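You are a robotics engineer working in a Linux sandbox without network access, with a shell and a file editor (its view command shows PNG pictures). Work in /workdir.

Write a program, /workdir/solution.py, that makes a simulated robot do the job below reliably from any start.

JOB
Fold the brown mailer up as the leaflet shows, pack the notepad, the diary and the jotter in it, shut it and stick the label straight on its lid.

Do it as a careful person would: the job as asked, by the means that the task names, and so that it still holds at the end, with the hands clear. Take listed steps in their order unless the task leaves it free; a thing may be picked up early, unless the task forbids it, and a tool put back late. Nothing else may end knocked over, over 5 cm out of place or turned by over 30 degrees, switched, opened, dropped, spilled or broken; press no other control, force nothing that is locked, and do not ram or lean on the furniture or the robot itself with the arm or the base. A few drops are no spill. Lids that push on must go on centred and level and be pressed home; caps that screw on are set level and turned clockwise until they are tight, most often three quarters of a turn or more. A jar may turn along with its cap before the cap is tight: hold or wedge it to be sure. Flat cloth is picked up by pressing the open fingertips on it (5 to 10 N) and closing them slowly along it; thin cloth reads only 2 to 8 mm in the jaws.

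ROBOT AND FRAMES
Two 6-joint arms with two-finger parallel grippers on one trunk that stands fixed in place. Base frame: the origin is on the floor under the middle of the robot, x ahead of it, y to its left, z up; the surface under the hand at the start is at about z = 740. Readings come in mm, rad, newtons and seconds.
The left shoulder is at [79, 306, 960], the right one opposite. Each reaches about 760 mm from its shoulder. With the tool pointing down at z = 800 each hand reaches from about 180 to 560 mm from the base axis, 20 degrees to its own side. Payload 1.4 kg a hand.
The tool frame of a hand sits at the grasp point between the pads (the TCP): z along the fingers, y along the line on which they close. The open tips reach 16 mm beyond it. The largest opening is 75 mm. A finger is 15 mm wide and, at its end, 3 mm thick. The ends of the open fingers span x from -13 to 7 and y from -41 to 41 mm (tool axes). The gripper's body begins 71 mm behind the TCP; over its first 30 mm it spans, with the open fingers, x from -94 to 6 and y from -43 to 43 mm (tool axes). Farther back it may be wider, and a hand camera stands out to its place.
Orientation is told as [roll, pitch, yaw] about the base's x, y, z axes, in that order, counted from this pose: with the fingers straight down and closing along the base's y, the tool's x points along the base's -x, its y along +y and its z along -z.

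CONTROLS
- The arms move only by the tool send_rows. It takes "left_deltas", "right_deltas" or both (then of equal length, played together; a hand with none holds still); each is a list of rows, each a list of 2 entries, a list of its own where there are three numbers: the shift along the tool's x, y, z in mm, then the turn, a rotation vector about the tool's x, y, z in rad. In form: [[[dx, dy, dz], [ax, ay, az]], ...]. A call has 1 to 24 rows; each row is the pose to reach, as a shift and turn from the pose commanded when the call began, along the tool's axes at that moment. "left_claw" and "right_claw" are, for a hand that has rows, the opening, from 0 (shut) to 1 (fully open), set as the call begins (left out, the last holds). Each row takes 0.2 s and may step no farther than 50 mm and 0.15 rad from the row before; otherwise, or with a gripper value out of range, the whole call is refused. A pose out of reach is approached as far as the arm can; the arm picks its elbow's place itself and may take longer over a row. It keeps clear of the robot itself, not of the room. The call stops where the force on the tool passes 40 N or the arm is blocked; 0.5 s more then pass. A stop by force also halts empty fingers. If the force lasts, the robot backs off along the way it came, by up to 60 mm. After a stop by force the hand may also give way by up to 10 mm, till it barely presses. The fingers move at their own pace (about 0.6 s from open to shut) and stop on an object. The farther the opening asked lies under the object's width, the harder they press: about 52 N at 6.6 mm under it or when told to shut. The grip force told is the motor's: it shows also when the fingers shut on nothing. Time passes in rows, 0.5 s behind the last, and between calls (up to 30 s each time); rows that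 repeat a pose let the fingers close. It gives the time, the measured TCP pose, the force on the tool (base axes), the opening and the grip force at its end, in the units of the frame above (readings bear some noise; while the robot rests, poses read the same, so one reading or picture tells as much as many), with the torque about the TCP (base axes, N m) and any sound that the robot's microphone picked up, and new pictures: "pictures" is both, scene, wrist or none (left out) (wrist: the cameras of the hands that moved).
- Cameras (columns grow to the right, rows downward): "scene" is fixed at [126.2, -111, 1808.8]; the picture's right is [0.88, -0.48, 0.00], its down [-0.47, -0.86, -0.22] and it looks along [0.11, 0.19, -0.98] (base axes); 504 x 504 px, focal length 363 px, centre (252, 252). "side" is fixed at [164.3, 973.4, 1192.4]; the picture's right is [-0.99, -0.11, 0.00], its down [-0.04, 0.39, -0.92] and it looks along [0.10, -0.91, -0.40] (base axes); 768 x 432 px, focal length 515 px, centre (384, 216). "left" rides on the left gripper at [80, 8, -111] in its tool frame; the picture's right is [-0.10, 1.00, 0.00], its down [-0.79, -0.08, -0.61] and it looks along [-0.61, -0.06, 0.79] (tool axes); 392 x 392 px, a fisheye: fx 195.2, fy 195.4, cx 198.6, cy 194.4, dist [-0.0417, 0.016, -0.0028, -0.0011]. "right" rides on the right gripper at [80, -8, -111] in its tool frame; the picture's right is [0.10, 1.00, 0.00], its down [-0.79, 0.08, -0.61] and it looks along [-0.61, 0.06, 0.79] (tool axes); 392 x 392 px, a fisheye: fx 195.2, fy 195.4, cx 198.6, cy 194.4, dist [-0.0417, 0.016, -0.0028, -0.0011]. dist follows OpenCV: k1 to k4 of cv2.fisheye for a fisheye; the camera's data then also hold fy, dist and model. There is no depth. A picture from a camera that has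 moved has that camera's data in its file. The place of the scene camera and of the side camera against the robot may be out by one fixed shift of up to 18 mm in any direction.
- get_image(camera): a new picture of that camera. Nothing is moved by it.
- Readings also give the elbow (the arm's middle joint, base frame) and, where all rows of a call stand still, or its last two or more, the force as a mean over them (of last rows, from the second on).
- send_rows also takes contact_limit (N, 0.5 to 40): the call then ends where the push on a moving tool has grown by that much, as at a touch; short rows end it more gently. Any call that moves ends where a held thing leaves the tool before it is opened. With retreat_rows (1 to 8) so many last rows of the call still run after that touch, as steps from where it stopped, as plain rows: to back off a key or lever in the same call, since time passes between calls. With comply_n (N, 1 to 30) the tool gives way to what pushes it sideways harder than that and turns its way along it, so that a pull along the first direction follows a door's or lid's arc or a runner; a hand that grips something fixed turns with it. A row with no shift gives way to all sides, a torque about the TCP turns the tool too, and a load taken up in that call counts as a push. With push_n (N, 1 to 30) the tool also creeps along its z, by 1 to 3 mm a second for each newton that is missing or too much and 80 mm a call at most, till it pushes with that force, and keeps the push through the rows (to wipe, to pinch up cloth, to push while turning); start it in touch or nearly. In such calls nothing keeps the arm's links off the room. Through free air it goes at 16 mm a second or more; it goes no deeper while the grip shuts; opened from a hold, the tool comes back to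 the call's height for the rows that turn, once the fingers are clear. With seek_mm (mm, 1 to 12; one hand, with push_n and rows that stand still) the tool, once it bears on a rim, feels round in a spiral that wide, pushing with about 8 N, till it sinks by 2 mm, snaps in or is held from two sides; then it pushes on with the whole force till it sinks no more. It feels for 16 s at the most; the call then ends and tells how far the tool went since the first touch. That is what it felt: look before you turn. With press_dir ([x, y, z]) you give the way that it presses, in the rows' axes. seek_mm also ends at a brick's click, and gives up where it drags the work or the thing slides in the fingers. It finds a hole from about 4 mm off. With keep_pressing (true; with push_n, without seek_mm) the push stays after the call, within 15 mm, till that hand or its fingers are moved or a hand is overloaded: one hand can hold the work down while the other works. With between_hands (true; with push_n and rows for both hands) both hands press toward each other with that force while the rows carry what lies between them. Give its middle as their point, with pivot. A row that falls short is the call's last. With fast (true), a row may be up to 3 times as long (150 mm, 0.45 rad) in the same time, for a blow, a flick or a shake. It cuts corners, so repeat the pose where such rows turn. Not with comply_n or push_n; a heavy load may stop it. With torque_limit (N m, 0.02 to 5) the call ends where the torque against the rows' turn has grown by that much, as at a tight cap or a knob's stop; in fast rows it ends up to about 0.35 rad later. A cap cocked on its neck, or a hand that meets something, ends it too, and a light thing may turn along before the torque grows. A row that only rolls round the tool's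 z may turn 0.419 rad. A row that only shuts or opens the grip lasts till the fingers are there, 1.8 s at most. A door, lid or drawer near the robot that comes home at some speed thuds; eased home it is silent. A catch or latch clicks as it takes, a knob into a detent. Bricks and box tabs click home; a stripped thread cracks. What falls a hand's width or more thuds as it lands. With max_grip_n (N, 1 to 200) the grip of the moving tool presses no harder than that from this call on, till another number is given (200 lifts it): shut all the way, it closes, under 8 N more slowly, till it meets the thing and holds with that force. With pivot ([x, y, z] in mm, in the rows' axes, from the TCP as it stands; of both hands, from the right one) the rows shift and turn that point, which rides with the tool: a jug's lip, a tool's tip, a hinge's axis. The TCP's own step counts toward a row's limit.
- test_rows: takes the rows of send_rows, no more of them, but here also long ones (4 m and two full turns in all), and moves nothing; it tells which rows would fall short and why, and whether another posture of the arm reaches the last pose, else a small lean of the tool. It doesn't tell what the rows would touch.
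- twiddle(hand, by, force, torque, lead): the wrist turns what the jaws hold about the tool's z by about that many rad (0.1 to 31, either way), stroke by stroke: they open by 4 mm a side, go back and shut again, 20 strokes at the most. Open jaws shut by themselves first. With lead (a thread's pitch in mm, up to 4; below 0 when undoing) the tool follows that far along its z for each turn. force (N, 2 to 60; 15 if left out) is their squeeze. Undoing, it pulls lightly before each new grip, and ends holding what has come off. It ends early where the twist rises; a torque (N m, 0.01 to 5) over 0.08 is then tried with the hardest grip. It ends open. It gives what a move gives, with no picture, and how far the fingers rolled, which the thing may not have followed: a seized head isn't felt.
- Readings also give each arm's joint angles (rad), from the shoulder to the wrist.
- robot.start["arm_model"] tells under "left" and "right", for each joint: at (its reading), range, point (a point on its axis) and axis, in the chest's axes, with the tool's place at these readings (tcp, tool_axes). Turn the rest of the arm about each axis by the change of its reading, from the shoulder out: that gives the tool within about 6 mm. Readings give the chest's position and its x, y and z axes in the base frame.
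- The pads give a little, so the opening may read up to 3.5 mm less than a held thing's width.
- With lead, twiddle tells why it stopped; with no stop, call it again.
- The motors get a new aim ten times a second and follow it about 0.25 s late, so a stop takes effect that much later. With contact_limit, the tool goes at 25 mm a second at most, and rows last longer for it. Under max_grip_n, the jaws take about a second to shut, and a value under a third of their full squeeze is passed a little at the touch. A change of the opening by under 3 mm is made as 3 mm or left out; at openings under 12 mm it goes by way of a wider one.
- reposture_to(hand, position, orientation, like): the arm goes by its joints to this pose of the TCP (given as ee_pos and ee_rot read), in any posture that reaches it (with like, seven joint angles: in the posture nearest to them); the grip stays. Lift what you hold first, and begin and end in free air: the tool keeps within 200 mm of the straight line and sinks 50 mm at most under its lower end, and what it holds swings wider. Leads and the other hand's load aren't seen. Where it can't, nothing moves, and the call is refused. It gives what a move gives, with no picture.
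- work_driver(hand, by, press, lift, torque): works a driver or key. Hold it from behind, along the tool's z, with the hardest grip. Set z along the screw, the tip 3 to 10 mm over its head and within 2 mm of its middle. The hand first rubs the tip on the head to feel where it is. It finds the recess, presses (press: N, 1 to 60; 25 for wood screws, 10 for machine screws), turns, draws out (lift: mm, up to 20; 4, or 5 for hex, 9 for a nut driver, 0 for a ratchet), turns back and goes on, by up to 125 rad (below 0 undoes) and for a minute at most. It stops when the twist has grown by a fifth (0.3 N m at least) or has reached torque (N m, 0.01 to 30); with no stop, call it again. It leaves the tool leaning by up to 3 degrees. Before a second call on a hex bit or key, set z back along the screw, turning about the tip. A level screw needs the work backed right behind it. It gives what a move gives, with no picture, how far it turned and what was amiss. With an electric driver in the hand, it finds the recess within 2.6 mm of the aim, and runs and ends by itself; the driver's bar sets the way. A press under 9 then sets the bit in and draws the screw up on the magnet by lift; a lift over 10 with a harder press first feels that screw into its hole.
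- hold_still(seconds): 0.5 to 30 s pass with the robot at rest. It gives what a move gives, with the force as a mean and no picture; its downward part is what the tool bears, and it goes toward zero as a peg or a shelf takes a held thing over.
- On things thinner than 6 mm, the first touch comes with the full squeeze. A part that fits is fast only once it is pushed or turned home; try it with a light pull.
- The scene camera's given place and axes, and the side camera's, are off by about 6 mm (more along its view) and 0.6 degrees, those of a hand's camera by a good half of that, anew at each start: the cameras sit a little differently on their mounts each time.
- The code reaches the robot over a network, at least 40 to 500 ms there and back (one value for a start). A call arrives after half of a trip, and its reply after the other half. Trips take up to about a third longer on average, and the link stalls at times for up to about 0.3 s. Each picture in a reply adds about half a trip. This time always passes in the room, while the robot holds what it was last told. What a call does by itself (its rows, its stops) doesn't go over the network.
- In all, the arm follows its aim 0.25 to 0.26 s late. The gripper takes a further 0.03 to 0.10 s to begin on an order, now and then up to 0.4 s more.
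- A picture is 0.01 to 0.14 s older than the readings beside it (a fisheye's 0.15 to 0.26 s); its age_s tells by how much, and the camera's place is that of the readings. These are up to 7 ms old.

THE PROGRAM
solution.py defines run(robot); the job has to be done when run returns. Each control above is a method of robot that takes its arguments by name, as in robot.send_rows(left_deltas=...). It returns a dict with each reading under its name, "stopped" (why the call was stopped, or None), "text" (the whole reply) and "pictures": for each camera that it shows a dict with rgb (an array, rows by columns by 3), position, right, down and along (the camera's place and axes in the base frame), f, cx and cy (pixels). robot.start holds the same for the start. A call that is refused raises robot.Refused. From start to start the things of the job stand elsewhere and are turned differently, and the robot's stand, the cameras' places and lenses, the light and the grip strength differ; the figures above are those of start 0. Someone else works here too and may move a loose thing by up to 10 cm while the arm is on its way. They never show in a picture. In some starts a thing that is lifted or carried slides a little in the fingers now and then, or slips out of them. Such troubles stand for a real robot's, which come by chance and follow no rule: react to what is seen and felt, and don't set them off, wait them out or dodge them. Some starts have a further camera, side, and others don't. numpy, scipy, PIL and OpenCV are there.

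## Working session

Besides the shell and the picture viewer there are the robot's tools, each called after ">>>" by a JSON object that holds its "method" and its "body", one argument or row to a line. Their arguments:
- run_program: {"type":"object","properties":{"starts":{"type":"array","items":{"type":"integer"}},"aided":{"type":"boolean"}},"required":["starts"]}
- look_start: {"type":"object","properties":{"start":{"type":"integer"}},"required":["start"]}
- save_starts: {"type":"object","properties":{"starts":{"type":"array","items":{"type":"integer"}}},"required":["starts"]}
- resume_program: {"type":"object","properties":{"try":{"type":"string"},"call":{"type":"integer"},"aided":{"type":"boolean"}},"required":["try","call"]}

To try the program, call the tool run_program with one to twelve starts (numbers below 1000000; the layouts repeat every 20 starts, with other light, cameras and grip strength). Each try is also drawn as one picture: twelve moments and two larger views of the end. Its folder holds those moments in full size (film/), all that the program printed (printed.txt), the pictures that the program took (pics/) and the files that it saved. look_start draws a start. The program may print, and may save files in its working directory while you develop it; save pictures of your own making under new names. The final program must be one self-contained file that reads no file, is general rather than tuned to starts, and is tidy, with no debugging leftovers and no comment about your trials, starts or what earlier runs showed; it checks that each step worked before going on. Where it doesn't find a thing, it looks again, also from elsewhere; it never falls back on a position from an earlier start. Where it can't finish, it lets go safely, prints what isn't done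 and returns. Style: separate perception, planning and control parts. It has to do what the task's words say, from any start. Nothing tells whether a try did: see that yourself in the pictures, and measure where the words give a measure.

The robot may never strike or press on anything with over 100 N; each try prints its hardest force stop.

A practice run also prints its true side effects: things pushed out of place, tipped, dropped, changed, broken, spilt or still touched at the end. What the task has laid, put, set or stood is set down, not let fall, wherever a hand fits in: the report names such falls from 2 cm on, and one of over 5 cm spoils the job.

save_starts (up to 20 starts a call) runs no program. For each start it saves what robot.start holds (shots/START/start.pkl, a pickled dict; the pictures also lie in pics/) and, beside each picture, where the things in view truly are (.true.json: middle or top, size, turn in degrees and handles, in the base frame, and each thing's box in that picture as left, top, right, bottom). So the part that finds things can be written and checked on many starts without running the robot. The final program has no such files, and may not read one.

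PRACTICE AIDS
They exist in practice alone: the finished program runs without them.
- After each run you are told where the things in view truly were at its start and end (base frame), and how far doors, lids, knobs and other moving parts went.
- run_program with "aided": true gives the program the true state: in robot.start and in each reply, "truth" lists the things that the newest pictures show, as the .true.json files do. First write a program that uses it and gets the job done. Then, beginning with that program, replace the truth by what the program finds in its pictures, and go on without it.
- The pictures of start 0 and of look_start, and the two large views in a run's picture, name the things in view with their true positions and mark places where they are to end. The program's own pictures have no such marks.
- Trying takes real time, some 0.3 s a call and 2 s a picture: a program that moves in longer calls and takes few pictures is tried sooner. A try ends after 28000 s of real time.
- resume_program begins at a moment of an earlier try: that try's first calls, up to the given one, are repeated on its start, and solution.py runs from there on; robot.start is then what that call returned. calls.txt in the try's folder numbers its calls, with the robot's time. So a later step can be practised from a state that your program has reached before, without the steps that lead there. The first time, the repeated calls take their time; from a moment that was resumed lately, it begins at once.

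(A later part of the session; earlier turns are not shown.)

```bash
cd /workdir && cat src/d_scene.py
```

```text
def table_grid(step, x_range=(100, 860), y_range=(-660, 700), z=TABLE_Z):
    xs, ys = np.arange(*x_range, step), np.arange(*y_range, step)
    X, Y = np.meshgrid(xs, ys, indexing="ij")
    return np.stack([X, Y, np.full(X.shape, z)], -1).astype(float)


def find_blank(pictures):
    """The flat blank's rough pose: where its outline best covers card and is ringed by table."""
    step, half = 4.0, 80
    grid = table_grid(step, (-150, 900), (-700, 700))
    evidence = sum(p.at(p.card.astype(np.float32) - p.table, grid) for p in pictures).astype(np.float32)
    best = (-np.inf, None)
    for yaw in np.arange(-60, 60.1, 2.0):
        stencil = np.zeros((2 * half + 1,) * 2, np.uint8)
        for _, _, _, outline in PANELS.values():
            cells = np.array(outline) @ rz(yaw)[:2, :2].T / step + half
            cv2.fillPoly(stencil, [np.round(cells[:, ::-1] * 8).astype(np.int32)], 1, shift=3)
        ringed = 2.0 * stencil - cv2.dilate(stencil, np.ones((13, 13), np.uint8))
        score = cv2.matchTemplate(evidence, ringed.astype(np.float32), cv2.TM_CCORR) / stencil.sum()
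        i, j = np.unravel_index(score.argmax(), score.shape)
        if score[i, j] > best[0]:
            best = (score[i, j], on_table(*grid[i + half, j + half, :2], yaw))
    return best[1] if best[0] > 0.4 else None


def locate_camera(picture, camera, mailer):
    """A camera's pose in the flat blank's frame, with its covariance; None if too little is seen."""
    def state(x):
        return [Pose(camera.p + x[:3], rot(np.radians(x[3:])) @ camera.R)], mailer, {}

    x, covariance, matched, drawn = fit_edges([picture], state, [15] * 3 + [4] * 3, [24, 16, 10, 6, 3, 2, 2])
    if matched < max(90, 0.4 * drawn):
        return None
    return mailer.inv() @ state(x)[0][0], covariance + np.diag([0.15] * 3 + [0.004] * 3)


class Calibration:
    """Finds the arms' errors, the fixed cameras' poses and the blank's pose from views of the flat blank."""

    FIXED_SIGMA = vec(11, 11, 12, 0.6, 0.6, 0.6)

    def __init__(self, models, mailer):
        self.models, self.mailer = models, mailer
        self.views, self.fixed = [], {}

    def joints(self, picture):
        """The joint readings at which a hand camera's picture was taken."""
        model = self.models[picture.name]
        return model.solve(picture.given @ model.mount.inv(), model.at)

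    def camera(self, picture):
        if picture.name in self.models:
            return self.models[picture.name].camera(self.joints(picture))
        return self.fixed.get(picture.name, picture.given)

    def add(self, pictures):
        for picture in pictures:
            found = locate_camera(picture, self.camera(picture), self.mailer)
            if found:
                q = self.joints(picture) if picture.name in self.models else None
                torque = None if q is None else self.models[picture.name].gravity_torque(q)
                self.views.append((picture.name, picture.given, q, torque, found[0], np.linalg.cholesky(found[1])))
        if self.views:
            self._solve()

    def _solve(self):
        count = len(ArmModel.ERROR_MEAN)

        def errors(x, hand):
            first = 3 + count * HANDS.index(hand)
            return ArmModel.ERROR_MEAN + ArmModel.ERROR_SIGMA * x[first:first + count]

        def residuals(x):
            mailer, out = on_table(*x[:3]), [x[3:]]
            for name, given, q, torque, local, root in self.views:
                seen = mailer @ local
                expected = given if q is None else self.models[name].camera(q, errors(x, name), torque)
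                miss = np.r_[expected.p - seen.p, np.degrees(rotvec(expected.R @ seen.R.T))]
                miss = miss / self.FIXED_SIGMA if q is None else np.linalg.solve(root, miss)
                out.append(miss / (1 + miss @ miss / 25) ** 0.25)
            return np.concatenate(out)

        x = np.r_[self.mailer.p[:2], self.mailer.yaw, np.concatenate(
            [(self.models[h].errors - ArmModel.ERROR_MEAN) / ArmModel.ERROR_SIGMA for h in HANDS])]
        x = least_squares(residuals, x, method="lm", xtol=1e-4, ftol=1e-4).x
        self.mailer = on_table(*x[:3])
        for hand in HANDS:
            self.models[hand].errors = errors(x, hand)
        self.fixed = {name: self.mailer @ local for name, _, q, _, local, _ in self.views if q is None}


ANGLE_RANGES = {"tilt": (0, 70), "front": (0, 125), "back": (0, 105), "ear": (-64, 115), "outer": (0, 97), "top": (0, 100),
                "inner": (0, 110), "lid": (-8, 100), "wing": (-24, 125), "tuck": (0, 125)}


def track(pictures, play, box, angles, changed, travel, locked=()):
    """The mailer's pose and angles (its creases and its "tilt"), starting from what they are thought to be.

    play: how far each camera may be from its pose (mm); changed: the angles that may be far from what is
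    thought; travel: how far the mailer may have slid (mm); locked: the angles that cannot change.  Also gives
    the share of the outline in view that was matched.
    """
    def overlap(place, values):
        return SHAPE.overlap(pictures, tipped(place, values["tilt"]), values)

    def best(options, costs):
        return options[int(np.argmax([overlap(*option) - cost for option, cost in zip(options, costs)]))]

    expected = dict(angles)
    for step in (8.0, 4.0):
        for name in changed:
            coarse = np.arange(*ANGLE_RANGES[name.split()[-1]], step)
            values = np.r_[angles[name], coarse if step > 4 else angles[name] + vec(-8, -4, 4, 8)]
            box, angles = best([(box, {**angles, name: v}) for v in values], np.abs(values - expected[name]))
        for axis in np.diag([1, 1, 0.3]):
            shifts = np.linspace(-1, 1, 9) * travel * step / 8
            box, angles = best([(box @ Pose(d * axis * (1, 1, 0), rz(d * axis[2])), angles) for d in shifts],
                               4 * np.abs(shifts))

    names = [name for name, angle in angles.items() if name in changed or angle and name not in locked]
    sigmas = np.r_[6, 6, 2, [6 if name in changed else 3 for name in names], np.outer(play, [1] * 3 + [0.2] * 3).ravel()]

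    def fitted(x):
        return box @ Pose((x[0], x[1], 0), rz(x[2])), {**angles, **{n: angles[n] + a for n, a in zip(names, x[3:])}}

    def state(x):
        place, values = fitted(x)
        moved = [p.pose @ nudge(d) for p, d in zip(pictures, x[3 + len(names):].reshape(-1, 6))]
        return moved, tipped(place, values["tilt"]), values

    x, _, matched, drawn = fit_edges(pictures, state, sigmas, [8, 5, 3, 2])
    return *fitted(x), matched / max(drawn, 1)


# ---- Books, label and free table ---------------------------------------------

BOOKS = ("notepad", "diary", "jotter")
BOOK = vec(90, 56, 16)
LABEL = vec(90, 62)
FEEDER = vec(118, 120, 75)
FEEDER_OFFSET = 39.0                # from the label's middle to the feeder's, along the label


def cover(picture, book):
    """Where a picture has the colour of this book's cover."""
    warm, yellow = picture.warm, picture.yellow
    return (picture.light > 20) & {"notepad": (warm < -0.25) & (yellow < -0.22) & (warm + 2 * yellow < -1.0),
                                   "diary": (warm > 0.1) & (yellow < -0.25),
                                   "jotter": (warm < -0.15) & (yellow > 0.16)}[book]


def find_book(pictures, book):
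    """The pose of the top face of a book lying on the table, x along it; None unless enough of it is seen."""
    step, lettering, votes = 2.0, np.ones((9, 9), np.uint8), []
    grid = table_grid(step, (120, 780), (-250, 720), TABLE_Z + BOOK[2])
    for p in pictures:
        own = cover(p, book)
        clear = [p.at((p.table | p.card) & ~own, grid - (0, 0, depth)) for depth in (0, BOOK[2] - 3)]
        clear = np.maximum(*(cv2.morphologyEx(layer, cv2.MORPH_OPEN, lettering) for layer in clear))
        votes.append((p.at(own, grid) - 2 * clear).clip(-1, 1) * steepness(p, grid) ** 6)
    evidence = sum(votes) / (sum(map(np.abs, votes)) + 0.03)
    seed = grid[np.unravel_index(cv2.blur(evidence.clip(0), (25, 25)).argmax(), evidence.shape)]
    points, normals = outline_samples(rectangle(BOOK), step)

    def placed(x):
        return Pose(seed + (x[0], x[1], 0), rz(x[2]))

    def ring(x, gaps):
        cells = (laid(placed(x), points + np.reshape(gaps, (-1, 1, 1)) * normals) - grid[0, 0]) / step
        return Picture.sample(evidence, cells[..., 1::-1]).mean(0)

    def blur(x):
        return (ring(x, (2, 4, 7)) - ring(x, (-2, -4, -7, -12))).mean()

    shifts = range(-24, 25, 8)
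    x = np.array(min(((a, b, yaw) for a in shifts for b in shifts for yaw in range(0, 180, 15)), key=blur), float)
    x = minimize(blur, x, method="Nelder-Mead", options={"initial_simplex": x + 4 * np.eye(4, 3), "xatol": 0.1}).x
    sides = np.array([[ring(x, (5, 9))[normals[:, axis] * sign > 0.9].mean() for sign in (1, -1)] for axis in (0, 1)])
    bounded = sides.min(1).max() < -0.4 and sides.max() < 0.2
    return placed(x) if bounded and ring(x, (-5, -12, -20)).mean() > 0.3 else None


def steepness(picture, grid):
    """1 where a camera looks straight down on a point, 0 where it sees it from the side."""
    ray = picture.pose.p - grid
    return ray[..., 2].clip(0) / np.linalg.norm(ray, axis=-1)


def paleness(picture):
    """From -1 for black to 1 for white paper, and 0 for coloured things."""
    usual = np.median(picture.light[picture.table]) if picture.table.any() else 100.0
    grey = np.hypot(picture.warm, picture.yellow) < np.where(picture.light > usual, 0.17, 0.45)
    return np.clip((picture.light / usual - 1.1) * 2.2, -1, 1) * (grey & ~picture.table)


def find_label(pictures):
    """The label's pose on its black feeder, x pointing away from the overhanging end; None if not seen."""
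    step, half = 3.0, 40
    grid = table_grid(step, (60, 820), (-720, 20), TABLE_Z + FEEDER[2])
    weights = [steepness(p, grid) ** 4 * p.inside(p.project(grid)) for p in pictures]
    evidence = sum(w * p.at(paleness(p), grid) for p, w in zip(pictures, weights)) / (sum(weights) + 0.02)
    cells = np.stack(np.meshgrid(*[np.arange(-half, half + 1) * step] * 2, indexing="ij"), -1)
    best = (0.0, None)
    for yaw in np.arange(-60, 60.1, 3.0):
        local = cells @ rz(yaw)[:2, :2]
        paper = (np.abs(local) < LABEL / 2).all(-1)
        black = (np.abs(local - (FEEDER_OFFSET, 0)) < FEEDER[:2] / 2).all(-1) & ~paper
        light, dark = (cv2.matchTemplate(evidence.astype(np.float32), (m / m.sum()).astype(np.float32), cv2.TM_CCORR)
                       for m in (paper, black))
        score = np.sqrt(light.clip(0) * (-dark).clip(0))
        i, j = np.unravel_index(score.argmax(), score.shape)
        if score[i, j] > best[0]:
            best = (score[i, j], Pose(grid[i + half, j + half], rz(yaw)))
    return best[1] if best[0] > 0.2 else None


def fit_rectangle(pictures, layers, pose, size):
    """Move a rectangle in its plane until the layers drop most sharply at its rim; also gives that drop."""
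    points, normals = outline_samples(rectangle(size), 2.0)

    def placed(x):
        return pose @ Pose((x[0], x[1], 0), rz(x[2]))

    def drop(x, band):
        rings = laid(placed(x), points + band * vec(-1, -0.5, 0.5, 1)[:, None, None] * normals)
        return np.mean([vec(0.5, 0.5, -0.5, -0.5) @ p.at(layer, rings).mean(1) for p, layer in zip(pictures, layers)])

    x = np.zeros(3)
    for band in (8.0, 4.0, 2.0):
        simplex = x + np.vstack([np.zeros(3), np.eye(3) * band / 2])
        x = minimize(lambda y: -drop(y, band), x, method="Nelder-Mead",
                     options={"initial_simplex": simplex, "xatol": 0.05, "fatol": 1e-4}).x
    return placed(x), drop(x, 4.0)


class FreeTable:
    """How far each place is from the table's edge and from anything but the blank and the books."""

    STEP = 4.0

    def __init__(self, pictures, outlines):
        grid = table_grid(self.STEP)
        self.origin = grid[0, 0, :2]
        free = (sum(p.at(p.table, grid) * (steepness(p, grid) > 0.3) for p in pictures) > 0.9).astype(np.uint8)
        for outline in outlines:
            cv2.fillPoly(free, [self._cells(outline)[:, ::-1].astype(np.int32)], 1)
        free = cv2.morphologyEx(np.pad(free, 4), cv2.MORPH_CLOSE, np.ones((7, 7), np.uint8))
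        self.distance = self.STEP * (ndimage.distance_transform_edt(free) - ndimage.distance_transform_edt(1 - free))[4:-4, 4:-4]

    def _cells(self, points):
        return np.round((points[..., :2] - self.origin) / self.STEP).astype(int)

    def room(self, points):
        cells = np.clip(self._cells(points), 0, np.array(self.distance.shape) - 1)
        return self.distance[cells[..., 0], cells[..., 1]]


class Scene:
    """What is known of the things on the table, kept up to date from the cameras."""

    def __init__(self, rig):
        self.rig = rig
        self.calibration = self.box = self.label = self.table = None
        self.folds = dict.fromkeys([*CREASES, "tilt"], 0.0)
        self.books, self.locked = {}, set()

    @property
    def feeder(self):
        """The pose of the feeder's middle."""
        return self.label @ Pose((FEEDER_OFFSET, 0, -FEEDER[2] / 2))

    def lock(self, angles):
        self.folds.update(angles)
        self.locked.update(angles)

    def look(self, *cameras):
        pictures = [self.rig.picture(camera) for camera in cameras]
        if self.calibration:
            for picture in pictures:
                picture.pose = self.calibration.camera(picture)
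        return pictures

    def locate(self, expected=None):
        """Find the mailer again; expected holds the likely values of the angles that have just been changed."""
        expected = expected or {}
        pictures = self.look("scene", *HANDS)
        play = [0.5] + [1.5 + 0.1 * np.linalg.norm(self.rig[hand].aim.force) for hand in HANDS]
        folds = {**self.folds, **expected}
        found = track(pictures, play, self.box, folds, expected, 24, self.locked)
        if found[2] < 0.3:
            far = track(pictures, play, self.box, folds, (), 110, self.locked)[0]
            found = max(found, track(pictures, play, far, folds, expected, 24, self.locked), key=lambda fit: fit[2])
        self.box, self.folds, self.match = found
        if self.folds["tilt"] < 4:
            self.folds["tilt"] = 0.0
```

```bash
cd /workdir && cat src/e_planning.py src/f_control.py
```

```text
# =============================================================================
# Planning
# =============================================================================

class Block:
    """A box-shaped part of space, by the pose of its middle and its size."""

    def __init__(self, pose, size):
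        self.inverse, self.half = pose.inv(), np.asarray(size) / 2

    def distance(self, points):
        """How far each point is outside it; negative inside."""
        beyond = np.abs(self.inverse(points)) - self.half
        return np.linalg.norm(beyond.clip(0), axis=-1) + beyond.max(-1).clip(max=0)


def patch(near, far, right, left):
    """A rectangle of table in the mailer's frame, with all that is above it."""
    return Block(Pose(((near + far) / 2, (right + left) / 2, 0)), (far - near, left - right, 2000))


ROBOT_PLATE = Block(Pose((0, 0, 830)), (330, 900, 60))
BLANK_PATCHES = [patch(-117, 117, -160, 160), patch(-59, 59, -231, 231), patch(117, 231, -146, 146),
                 patch(231, 284, -92, 92)]
# Where the left hand comes lower than a book's top, and where the right hand comes lower than the feeder's.
SPATULA_PATCHES = [patch(60, 240, 0, 215)]
FOLDING_PATCHES = [patch(-120, 0, -160, 0), patch(-85, 0, -200, 0), patch(-55, 25, -283, 0), patch(0, 195, -252, 0)]
BOX_PATCHES = [patch(-70, 120, -160, 0)]


def footprint(pose, size):
    return laid(pose, outline_samples(rectangle(size), 12.0)[0])


def clearance(patches, poses, points):
    """How far a set of points (or each of many sets) stays from patches that ride through these poses."""
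    return np.min([p.distance(pose.inv()(points)).min(-1) for pose in poses for p in patches], axis=0)


def sweep(*poses):
    return [a.toward(b, share) for a, b in zip(poses, poses[1:]) for share in np.linspace(0, 1, 6)]


def hand_points(opening):
    """Points on the gripper and its camera, in the tool's frame."""
    finger = ((5, 16, 3), (-9, 16, 3), (5, 0, 8), (-20, 0, 8), (-40, -20, 13), (-65, -40, 19), (-94, -55, 23), (5, -55, 23))
    points = [(x, side * (opening / 2 + y), z) for x, z, thick in finger for y in (0, thick) for side in (1, -1)]
    points += [(x, y, z) for x in (-94, -44, 6) for y in (-43, 43) for z in (-71, -88)]
    points += [(x, y, z) for x in (-75, -17) for y in (-25, 25) for z in (-140, -190)]
    points += [(x, y, z) for x in (68, 103) for y in (-26, 26) for z in (-100, -136)]
    return np.array(points, float)


def feasible(model, aims, opening, obstacles=(), margin=4.0):
    """Whether the arm can take all these aims, its hand clear of the robot and of the obstacles."""
    points = np.vstack([aim.pose(hand_points(opening)) for aim in aims])
    return (min(block.distance(points).min() for block in (ROBOT_PLATE, *obstacles)) > margin
            and all(model.reach(aim) is not None for aim in aims))


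class Stations:
    """Where the mailer stands for each stage: in easy reach of both hands and clear of the feeder and the leaflet."""

    def __init__(self, scene):
        self.feeder, self.table = footprint(scene.feeder, FEEDER), scene.table
        self.folding = self._beside_feeder(390, 5, FOLDING_PATCHES, 150)
        self.rolling = self._beside_feeder(400, -3, BOX_PATCHES, 80)
        self.packing = self._beside_feeder(360, 0, BOX_PATCHES, 80)
        for x in range(335, 304, -5):
            self.raising = self._beside_feeder(x, 5, BLANK_PATCHES, 130, self.folding)
            if self._far_room([self.raising]) > 12:
                break

    def _beside_feeder(self, x, yaw, patches, limit, then=None):
        for y in range(0, limit + 1, 5):
            pose = on_table(x, y, yaw)
            if clearance(patches, sweep(pose, then or pose), self.feeder) > 12:
                break
        return pose

    def _far_room(self, poses):
        edge = np.linspace((284, -92), (284, 92), 9)
        return min(self.table.room(laid(pose, edge)).min() for pose in poses)

    def route(self, blank):
        """The poses through which the flat blank is slid to where its walls are raised."""
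        def cost(via):
            poses = sweep(blank, via, self.raising)
            tight = max(14 - clearance(BLANK_PATCHES, poses[1:], self.feeder), 0) + max(8 - self._far_room(poses[1:]), 0)
            return 10 * tight + np.linalg.norm(via.p - middle.p) + 2 * abs(via.yaw - middle.yaw)

        middle = blank.toward(self.raising, 0.5)
        return [min((on_table(*middle.p[:2] + (dx, dy), yaw) for dx in (0, -25) for dy in (0, 25, 50)
                     for yaw in (middle.yaw, blank.yaw, self.raising.yaw)), key=cost), self.raising]

    def room_for_books(self, blank, points):
        """How far sets of points are from all that the mailer and the hands will pass over."""
        poses = sweep(blank, *self.route(blank), self.folding, self.rolling)
        return np.minimum(clearance(BLANK_PATCHES, poses, points),
                          clearance(SPATULA_PATCHES, [self.raising, self.folding], points))


# ---- Books -------------------------------------------------------------------

BOOK_GRIP = TIP - (5, 0, 0)


def book_block(pose):
    return Block(pose @ Pose((0, 0, -BOOK[2] / 2)), BOOK)


def book_aim(book, lean, height, force=NO_FORCE):
    """The hand astride a book's middle, its fingertips this high over the book's underside."""
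    return Aim(book((0, 0, height - BOOK[2])), book.R @ hand_axes(0, lean, 0), force, BOOK_GRIP)


def plan_grasp(model, book, others):
    """The book's pose, turned the way the hand takes it, and the hand's lean; None if it cannot be taken there."""
    turns = sorted((book @ Pose(R=rz(turn)) for turn in (0, 180)), key=lambda pose: abs(wrap(pose.yaw + 45)))
    for lean in (10, 0, 20):
        for pose in turns:
            aims = [book_aim(pose, lean, height) for height in (4, 50, 110)]
            if feasible(model, aims, FULL_OPENING, map(book_block, others)):
                return pose, lean
    return None


def plan_slide(model, book, others, table, room):
    """Where to slide a book so that it is out of the way and easy to take, and how to turn the hand for it.

    room(points) tells how far sets of points are from what must stay free, at the goal and on the way.
    """
    goals = table_grid(15, (270, 530), (120, 620), book.p[2]).reshape(-1, 3)
    outline = footprint(book, BOOK) - book.p
    at_goal = goals[:, None] + outline
    on_way = np.concatenate([book.p + share * (goals[:, None] - book.p) + outline for share in (0.2, 0.4, 0.6, 0.8)], 1)
    lacking = (24 - room(at_goal, True)).clip(0) + (8 - room(on_way, False)).clip(0) + (25 - table.room(at_goal).min(1)).clip(0)
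    for block in map(book_block, others):
        lacking += (36 - block.distance(at_goal - (0, 0, 8)).min(1)).clip(0) / 2
        lacking += (8 - block.distance(on_way - (0, 0, 8)).min(1)).clip(0)
    order = np.argsort(20 * lacking + np.linalg.norm(goals - book.p, axis=1))
    for i in order[:40]:
        if not plan_grasp(model, Pose(goals[i], book.R), others):
            continue
        for turn in ((-20, 15, 0), (0, 30, 0), (0, 45, 0), (-80, 0, 0), (-80, -15, 0)):
            R = hand_axes(*turn)
            if feasible(model, [Aim(p + (0, 0, z), R) for p in (book.p, goals[i]) for z in (0, 50)], 0):
                return goals[i], R, lacking[i]
    return None


# ---- Label -------------------------------------------------------------------

LABEL_PLACE = Pose((0, -20, 60))        # the label's middle on the shut lid, as the leaflet shows it


class LabelHold:
    """A way for the right hand to hold the label's near end between its pads."""

    TILT = 50

    def __init__(self, flip, swing):
        self.flip, self.swing = flip, swing

    def aim(self, label, along, up, opening=0.0):
        """The lower fingertip at this place on the middle line of a label that lies at this pose."""
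        R = label.R @ ry(-self.TILT) @ rx(self.swing) @ hand_axes(90 * self.flip, 0, 0)
        return Aim(label((along, 0, up)), R, point=fingertip(self.flip * opening))


def plan_label(model, scene):
    """A hold in which the label can be both taken and laid, and where the mailer has to stand for it."""
    feeder, box = Block(scene.feeder, FEEDER), scene.box
    holds = [LabelHold(flip, swing) for swing in (0, 15, -15, 30, -30, 45, -45) for flip in (1, -1)]
    holds = [hold for hold in holds if feasible(
        model, [hold.aim(scene.label, *place, 40) for place in ((-60, 40), (-52, -16), (-31, -16), (-40, 70))], 40)
        and feeder.distance(hold.aim(scene.label, -31, -16, 40).pose(hand_points(40))[2:]).min() > -3]
    moves = [on_table(x, box.p[1] + dy, yaw) for x in (360, 400, 440) for dy in (0, 50, 100) for yaw in (0, 20, 40, 60, -20)]
    moves.sort(key=lambda pose: np.dot(box.gap(pose), (1, 150)))
    for pose in (box, *moves):
        if clearance([patch(-62, 62, -110, 110)], sweep(box, pose), footprint(scene.feeder, FEEDER)) < 12:
            continue
        for hold in holds:
            aims = [hold.aim(pose @ LABEL_PLACE, *place, 14) for place in ((-9, 70), (-30, 7), (-70, 10))]
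            if feasible(model, aims, 14, [feeder]):
                return hold, pose
    return None


# =============================================================================
# Control
# =============================================================================

class Failed(Exception):
    """A step did not work."""


class Blocked(Failed):
    """A move was stopped or fell short."""


class Arm:
    """One arm's state: what was read last, what is aimed at and what was commanded for it."""

    LEEWAY = 0.35       # rad by which the hand may be turned otherwise than aimed, at the edge of its reach
    LEAD = 108.0        # mm by which the command may lie beyond the hand; with more, the arm counts as blocked

    def __init__(self, start, hand):
        self.hand = hand
        self.model = ArmModel(start, hand)
        self.q = self.model.at.copy()
        self.read(start)
        self.restart()

    def read(self, reply):
        h = self.hand
        R = Rotation.from_euler("xyz", reply[f"{h}_ee_rot"]).as_matrix() @ TOOL_DOWN
        self.reading = Pose(reply[f"{h}_ee_pos"], R)
        self.q = self.model.solve(self.reading, np.array(reply[f"{h}_joint angles"])[JOINTS])
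        self.width = reply[f"{h}_width"]
        self.force = np.array(reply[f"{h}_ft_force"], float)

    def restart(self):
        """Take the arm's present place as its aim and its command."""
        self.command = self.reading
        self.aim_q, self.slack = self.q.copy(), np.zeros(6)
        self.aim = Aim(self.tip(), self.pose.R)
        self.adrift = False         # whether the command is known only roughly

    def advance(self, rows, short):
        """Note that these rows have been run, the last one but for so many mm."""
        before = rows[-2][3] if len(rows) > 1 else self.command
        self.aim, self.aim_q, self.slack, command = rows[-1]
        self.command = command.toward(before, min(1.0, short / (command.gap(before)[0] + 1e-6)))

    @property
    def pose(self):
        return self.model.true(self.q)

    def tip(self, point=TIP):
        return self.pose(point)

    def route(self, aim):
        """Aims on the straight line to this one, the hand turning the way that its joints allow."""
        goal, start = self.model.reach(aim, self.LEEWAY), self.aim.pose(aim.point)
        if goal is None:
            raise Blocked(f"the {self.hand} hand cannot reach {aim.place.round()}")
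        return [Aim(start + share * (aim.place - start), self.model.true(self.aim_q + share * (goal - self.aim_q)).R,
                    point=aim.point) for share in (0.25, 0.5, 0.75)] + [aim]

    def commands(self, aims):
        """For each aim: the joints it needs, the lead against their friction, and the pose to command."""
        q, slack, out = self.aim_q, self.slack, []
        for aim in aims:
            new = self.model.follow(aim, q, self.LEEWAY)
            if new is None:
                raise Blocked(f"the {self.hand} hand cannot reach {aim.place.round()}")
            slack = np.clip(slack + (new - q) / np.radians(0.2), -1, 1)
            q = new
            give = self.model.give(q, aim)
            lead = self.model.told(q).gap(self.model.told(q + give))[0]
            joints = q + FRICTION * slack + give * min(1.0, self.LEAD / (lead + 1e-6))
            out.append((aim, q, slack, self.model.told(np.clip(joints, self.model.low, self.model.high))))
        return out


class Rig:
    """Both arms, moved by true poses and forces."""

    ROW_TIME, ROW_SHIFT, ROW_TURN, ROWS = 0.2, 48.0, 0.145, 24

    def __init__(self, robot):
        self.robot = robot
        self.arms = {hand: Arm(robot.start, hand) for hand in HANDS}
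        self.gains = {name: white_balance(data["rgb"]) for name, data in robot.start["pictures"].items()}
        self.clicks = 0

    def __getitem__(self, hand):
        return self.arms[hand]

    def picture(self, camera):
        return Picture(camera, self.robot.get_image(camera=camera)["pictures"][camera], self.gains[camera])

    def move(self, paths, speed=200.0, claws=None, rest=0, loose=False, **options):
        """Run the hands together through their lists of aims.

        Claws are openings in mm; loose tells that the work may come loose in the fingers without harm.
        """
        paths = {h: p if isinstance(p, list) else [p] for h, p in paths.items()}
        rows = self._rows(paths, speed)
        plan = {h: self[h].commands(aims + aims[-1:] * rest) for h, aims in rows.items()}
        holders = [h for h, path in paths.items() if len(paths) > 1 and self[h].aim.force.any()
                   and all(np.allclose(aim.place, self[h].aim.place) for aim in path)]
        self._send(plan, claws or {}, options, [f"({h} hand)" for h in holders] + ["left the tool"] * loose)

    def grip(self, hand, opening, rows=3, **options):
        arm = self[hand]
        self._send({hand: [(arm.aim, arm.aim_q, arm.slack, arm.command)] * rows}, {hand: opening}, options)

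    def settle(self, hand):
        """In free air: command a hand to where it is, so that its command is known exactly again."""
        arm = self[hand]
        there = arm.reading
        turn = Rotation.from_matrix(there.R @ TOOL_DOWN).as_euler("xyz")
        reply = self.robot.reposture_to(hand=hand, position=there.p.tolist(), orientation=turn.tolist(),
                                        like=np.insert(arm.q, 2, 0.0).tolist())
        arm.read(reply)
        arm.restart()
        if not reply["stopped"]:
            arm.command = there

    def _rows(self, paths, speed):
        rows = {h: [] for h in paths}
        now = {h: self[h].aim for h in paths}
        for leg in range(max(map(len, paths.values()))):
            goals = {h: path[min(leg, len(path) - 1)] for h, path in paths.items()}
            count = 1
            for h, goal in goals.items():
                shift, turn = Pose(now[h].pose(goal.point), now[h].R).gap(Pose(goal.place, goal.R))
                count = max(count, shift / min(speed * self.ROW_TIME, 40.0), turn / 0.12,
                            np.linalg.norm(goal.force - now[h].force) / 3.0)
            count = int(np.ceil(count))
            for h, goal in goals.items():
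                rows[h] += [now[h].toward(goal, (i + 1) / count) for i in range(count)]
            now = goals
        return rows

    def _split_long_rows(self, plan):
        last = {h: self[h].command for h in plan}
        out = {h: [] for h in plan}
        for row in zip(*plan.values()):
            row = dict(zip(plan, row))
            gaps = np.array([last[h].gap(row[h][3]) for h in plan])
            count = max(1, int(np.ceil((gaps / (self.ROW_SHIFT, self.ROW_TURN)).max())))
            for h in plan:
                out[h] += [row[h][:3] + (last[h].toward(row[h][3], (i + 1) / count),) for i in range(count)]
                last[h] = row[h][3]
        return out

    def _send(self, plan, claws, options, harmless=(), resumes=3):
        """Send the rows; after a stop that is told in one of the harmless words, go on with the rest of them."""
        plan = self._split_long_rows(plan)
        for first in range(0, len(next(iter(plan.values()))), self.ROWS):
            call = dict(options)
            for h, rows in plan.items():
                steps = [self[h].command.inv() @ row[3] for row in rows[first:first + self.ROWS]]
                call[f"{h}_deltas"] = [[s.p.tolist(), rotvec(s.R).tolist()] for s in steps]
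                if h in claws:
                    call[f"{h}_claw"] = float(np.clip(claws[h] / FULL_OPENING, 0, 1))
            reply = self.robot.send_rows(**call)
            self.clicks += reply["text"].count("click")
            for arm in self.arms.values():
                arm.read(reply)
            if reply["stopped"]:
                for h in plan:
                    self[h].restart()
                row = re.search(r"row (\d+)", reply["stopped"])
                if not (row and resumes and any(words in reply["stopped"] for words in harmless)):
                    raise Blocked(reply["stopped"])
                rest = {h: rows[first + int(row[1]) - 1:] for h, rows in plan.items()}
                return self._send(rest, claws, options, harmless, resumes - 1)
            short = re.search(r"(left|right) hand out of reach.*?row (\d+).*?short by ([\d.]+) mm", reply["text"])
            for h, rows in plan.items():
                done = rows[first:first + (int(short[2]) if short else self.ROWS)]
                self[h].advance(done, float(short[3]) if short and h == short[1] else 0.0)
                self[h].adrift |= bool(short)
            if short:
                raise Blocked(f"the {short[1]} hand falls short")
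```

```bash
cd /workdir && cat src/g_worker.py
```

```text
# =============================================================================
# The steps of the job
# =============================================================================

LEFT, RIGHT = HANDS
OUTER_PAD = fingertip(FULL_OPENING)


class Worker:
    """Moves that all steps share.

    Places are in the mailer's frame, told for the left hand and mirrored for the right.  A turn is the hand's
    yaw, then how far its fingers swing forward and inward.
    """

    def __init__(self, rig, scene):
        self.rig, self.scene = rig, scene

    @property
    def box(self):
        return self.scene.box

    @property
    def folds(self):
        return self.scene.folds

    def aim(self, hand, place, turn=(0, 0, 0), force=NO_FORCE, point=TIP, frame=None):
        s, frame = SIDE[hand], frame or self.box
        mirror = vec(1, s, 1)
        return Aim(frame(mirror * place), frame.R @ hand_axes(s * turn[0], turn[1], -s * turn[2]),
                   self.box.R @ (mirror * force), mirror * point)

    def by(self, hand, aim, shift):
        return aim.shifted(self.box.R @ (vec(1, SIDE[hand], 1) * shift))

    def here(self, hand):
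        arm = self.rig[hand]
        return self.box.inv()(arm.tip(arm.aim.point)) * (1, SIDE[hand], 1)

    def pinches(self, hand, layers=1):
        """Whether the fingers are shut on so many layers of card."""
        return CARD * (layers - 0.7) < self.rig[hand].width < CARD * (layers + 1)

    def touch(self, aims):
        """Set fingertips down gently where they are aimed."""
        self.rig.move({hand: aim.shifted((0, 0, 9)) for hand, aim in aims.items()}, speed=100)
        self.rig.move({hand: aim.shifted((0, 0, -3)) for hand, aim in aims.items()}, speed=15, rest=1)

    def press(self, hands, newtons):
        arms = [self.rig[hand] for hand in hands]
        self.rig.move({a.hand: Aim(a.tip(a.aim.point), a.aim.R, (0, 0, -newtons), a.aim.point) for a in arms})

    def hold(self, hand, place, turn, newtons):
        self.touch({hand: self.aim(hand, place, turn)})
        self.press([hand], newtons)

    def lift_off(self, hands, rise):
        aims = {hand: self.rig[hand].aim.relaxed() for hand in hands}
        self.rig.move({hand: [aim, aim.shifted((0, 0, rise))] for hand, aim in aims.items()})

    def let_go(self, hand, opening=30, back=60):
        """Stop pressing, open the fingers and draw them back along themselves."""
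        arm = self.rig[hand]
        self.rig.move({hand: arm.aim.relaxed()}, rest=1)
        self.rig.grip(hand, opening)
        self.rig.move({hand: arm.aim.shifted(-back * arm.aim.R[:, 2])})

    def braced(self, hand, aims, share=0.8, pull=0.0):
        """The working hand's aims, and those of the other hand, which holds the mailer against them."""
        holder = self.rig[OTHER[hand]].aim
        pushes = [-share * aim.force - pull * self.box.R[:, 0] for aim in aims]
        return {hand: aims, OTHER[hand]: [holder.shifted(0, (*push[:2], holder.force[2])) for push in pushes]}

    def slide(self, paths):
        """Take what the fingertips press on through these places, then make up for the arms' give."""
        rig, aims = self.rig, {}
        for hand, places in paths.items():
            aim = rig[hand].aim
            aims[hand] = [Aim(b, aim.R, aim.force + 2 * (b - a) / (np.linalg.norm(b - a) + 0.5))
                          for a, b in zip([aim.place, *places], places)]
        rig.move(aims, speed=60, rest=1)
        for _ in range(2):
            short = {hand: (places[-1] - rig[hand].tip()) * (1, 1, 0) for hand, places in paths.items()}
            if max(map(np.linalg.norm, short.values())) > 3:
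                rig.move({hand: rig[hand].aim.shifted(d) for hand, d in short.items()}, speed=40, rest=1)
        rig.move({hand: Aim(rig[hand].tip(), rig[hand].aim.R) for hand in paths})

    def drag(self, route, height):
        """Slide the mailer through these poses with one fingertip of each hand."""
        spot = np.clip(350 - self.box.p[0], 0, 100 if height <= CARD else 20), 85, height
        aims = {hand: self.aim(hand, spot, (0, 0, 10)) for hand in HANDS}
        self.rig.move({hand: self.rig[hand].route(aim.shifted((0, 0, 70))) for hand, aim in aims.items()},
                      claws=dict.fromkeys(HANDS, 0))
        self.touch(aims)
        self.press(HANDS, 6)
        held = {hand: self.box.inv()(self.rig[hand].aim.place) for hand in HANDS}
        self.slide({hand: [pose(held[hand]) for pose in sweep(self.box, *route)[1:]] for hand in HANDS})
        self.scene.box = route[-1]
        self.lift_off(HANDS, 70)

    def stands_at(self, goal, distance=10.0, angle=4.0):
        shift, turn = self.box.gap(goal)
        return shift < distance and turn < np.radians(angle)

    def look_at(self, hand, point):
        """Pictures of a point from close above it."""
        arm = self.rig[hand]
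        shoulder = arm.model.points[0]
        x, y = (point - shoulder)[:2]
        reach, heading = np.hypot(x, y), rz(np.degrees(np.arctan2(y, x)))
        place = (*(shoulder + np.clip(reach, 240, 530) * heading[:, 0])[:2], point[2] + 125)
        self.travel(hand, Aim(place, heading @ hand_axes(0, np.interp(reach, (340, 530), (0, 38)), 0)))
        return self.scene.look(hand, "scene")

    def travel(self, hand, aim, **options):
        self.rig.move({hand: self.rig[hand].route(aim)}, rest=1, **options)

    def step_aside(self, hand):
        self.travel(hand, Aim((320, 330 * SIDE[hand], TABLE_Z + 200), hand_axes()))

    def back_off(self, hand):
        """Free a hand from whatever it touches and lift it clear."""
        arm = self.rig[hand]
        with suppress(Blocked):
            self.rig.move({hand: Aim(arm.tip(), arm.pose.R)})
            if 1 < arm.width < 12:
                self.rig.grip(hand, 25)
            out = arm.aim.shifted(np.maximum(-50 * arm.aim.R[:, 2], (min(0.0, 330 - arm.aim.place[0]), -50, -50)))
            self.rig.move({hand: [out, out.shifted((0, 0, np.clip(TABLE_Z + 130 - out.place[2], 0, 90)))]}, speed=100)
            if arm.adrift:
                self.rig.settle(hand)

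    def repeat(self, what, hand, act, done, expected=None, tries=3):
        """Do something with a hand and look at the mailer, until it has worked."""
        other = self.rig[OTHER[hand]]
        for _ in range(tries):
            holding = other.aim
            try:
                act()
            except Blocked:
                if holding.force.any():
                    self.rig.move({other.hand: Aim(other.tip(holding.point), holding.R, holding.force, holding.point)})
                self.back_off(hand)
                if not holding.force.any():
                    self.back_off(other.hand)
            self.scene.locate(expected)
            if done():
                return
        raise Failed(what)

    def fold(self, crease, least, hand, act, expected, tries=3):
        """Repeat a move until a crease is seen to be folded by at least so much."""
        self.repeat(f"the {crease} crease does not stay folded", hand, act, lambda: self.folds[crease] >= least,
                    expected, tries)


class Surveyor(Worker):
    """Finds the things, and calibrates the arms and the cameras on the flat blank."""

    LOOKOUTS = ((320, 330), (450, 300), (330, 450), (420, 170))
    VIEWS = (((0, 150, 130), (0, 0, 0)), ((-20, 130, 110), (-70, 0, 35)), ((70, 130, 110), (-25, 25, 20)),
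             ((10, 130, 100), (30, 0, 40)), ((-30, 170, 110), (-50, -10, 5)), ((30, 100, 100), (0, 10, 15)))
    CLOSE_VIEWS = (((20, 100, 40), (-45, 15, 25)), ((0, 90, 35), (0, 0, 10)))

    def survey(self):
        scene = self.scene
        pictures = self.calibrate() or self.calibrate()
        if not pictures:
            raise Failed("the flat mailer is not found lying still")
        for count, more in enumerate(self.look_round()):
            pictures += more
            scene.books = {book: find_book(pictures, book) for book in BOOKS}
            scene.label = find_label(pictures)
            if count and scene.label and all(scene.books.values()):
                outlines = [laid(self.box, panel[3]) for panel in PANELS.values()]
                scene.table = FreeTable(pictures, outlines + [footprint(p, BOOK + 8) for p in scene.books.values()])
                return
        raise Failed("not found: " + ", ".join(n for n, p in {**scene.books, "label": scene.label}.items() if not p))

    def look_round(self):
        for x, y in self.LOOKOUTS:
            self.rig.move({hand: self.rig[hand].route(Aim((x, y * SIDE[hand], TABLE_Z + 200), hand_axes()))
                           for hand in HANDS}, rest=1, claws=dict.fromkeys(HANDS, 0))
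            yield self.scene.look("scene", *HANDS)

    def calibrate(self):
        """Gives the hand cameras' pictures, or None if the blank is not seen or has been moved meanwhile."""
        rig, scene, first = self.rig, self.scene, []
        for more in self.look_round():
            first += more
            scene.box = find_blank(first)
            if scene.box:
                break
        else:
            return None
        scene.calibration = calibration = Calibration({hand: rig[hand].model for hand in HANDS}, scene.box)
        calibration.add(first[-3:-2])
        x, y = np.clip(scene.box.p[0], 330, 370), scene.box.p[1]
        pictures = []
        for views, frame in ((self.VIEWS, on_table(x, 0.6 * y, 0)), (self.CLOSE_VIEWS, on_table(x, y, 0))):
            for view in views:
                rig.move({hand: self.aim(hand, *view, frame=frame) for hand in HANDS}, rest=1)
                pictures += scene.look(*HANDS)
                calibration.add(pictures[-2:])
        calibration.add(first[-2:])
        self.lift_off(HANDS, 110)
        for picture in pictures:
            picture.pose = calibration.camera(picture)
        scene.box = calibration.mailer
        now, _, share = track(scene.look("scene"), [0.5], scene.box, scene.folds, (), 24)
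        return pictures if share > 0.3 and self.stands_at(now, 5, 2) else None
```

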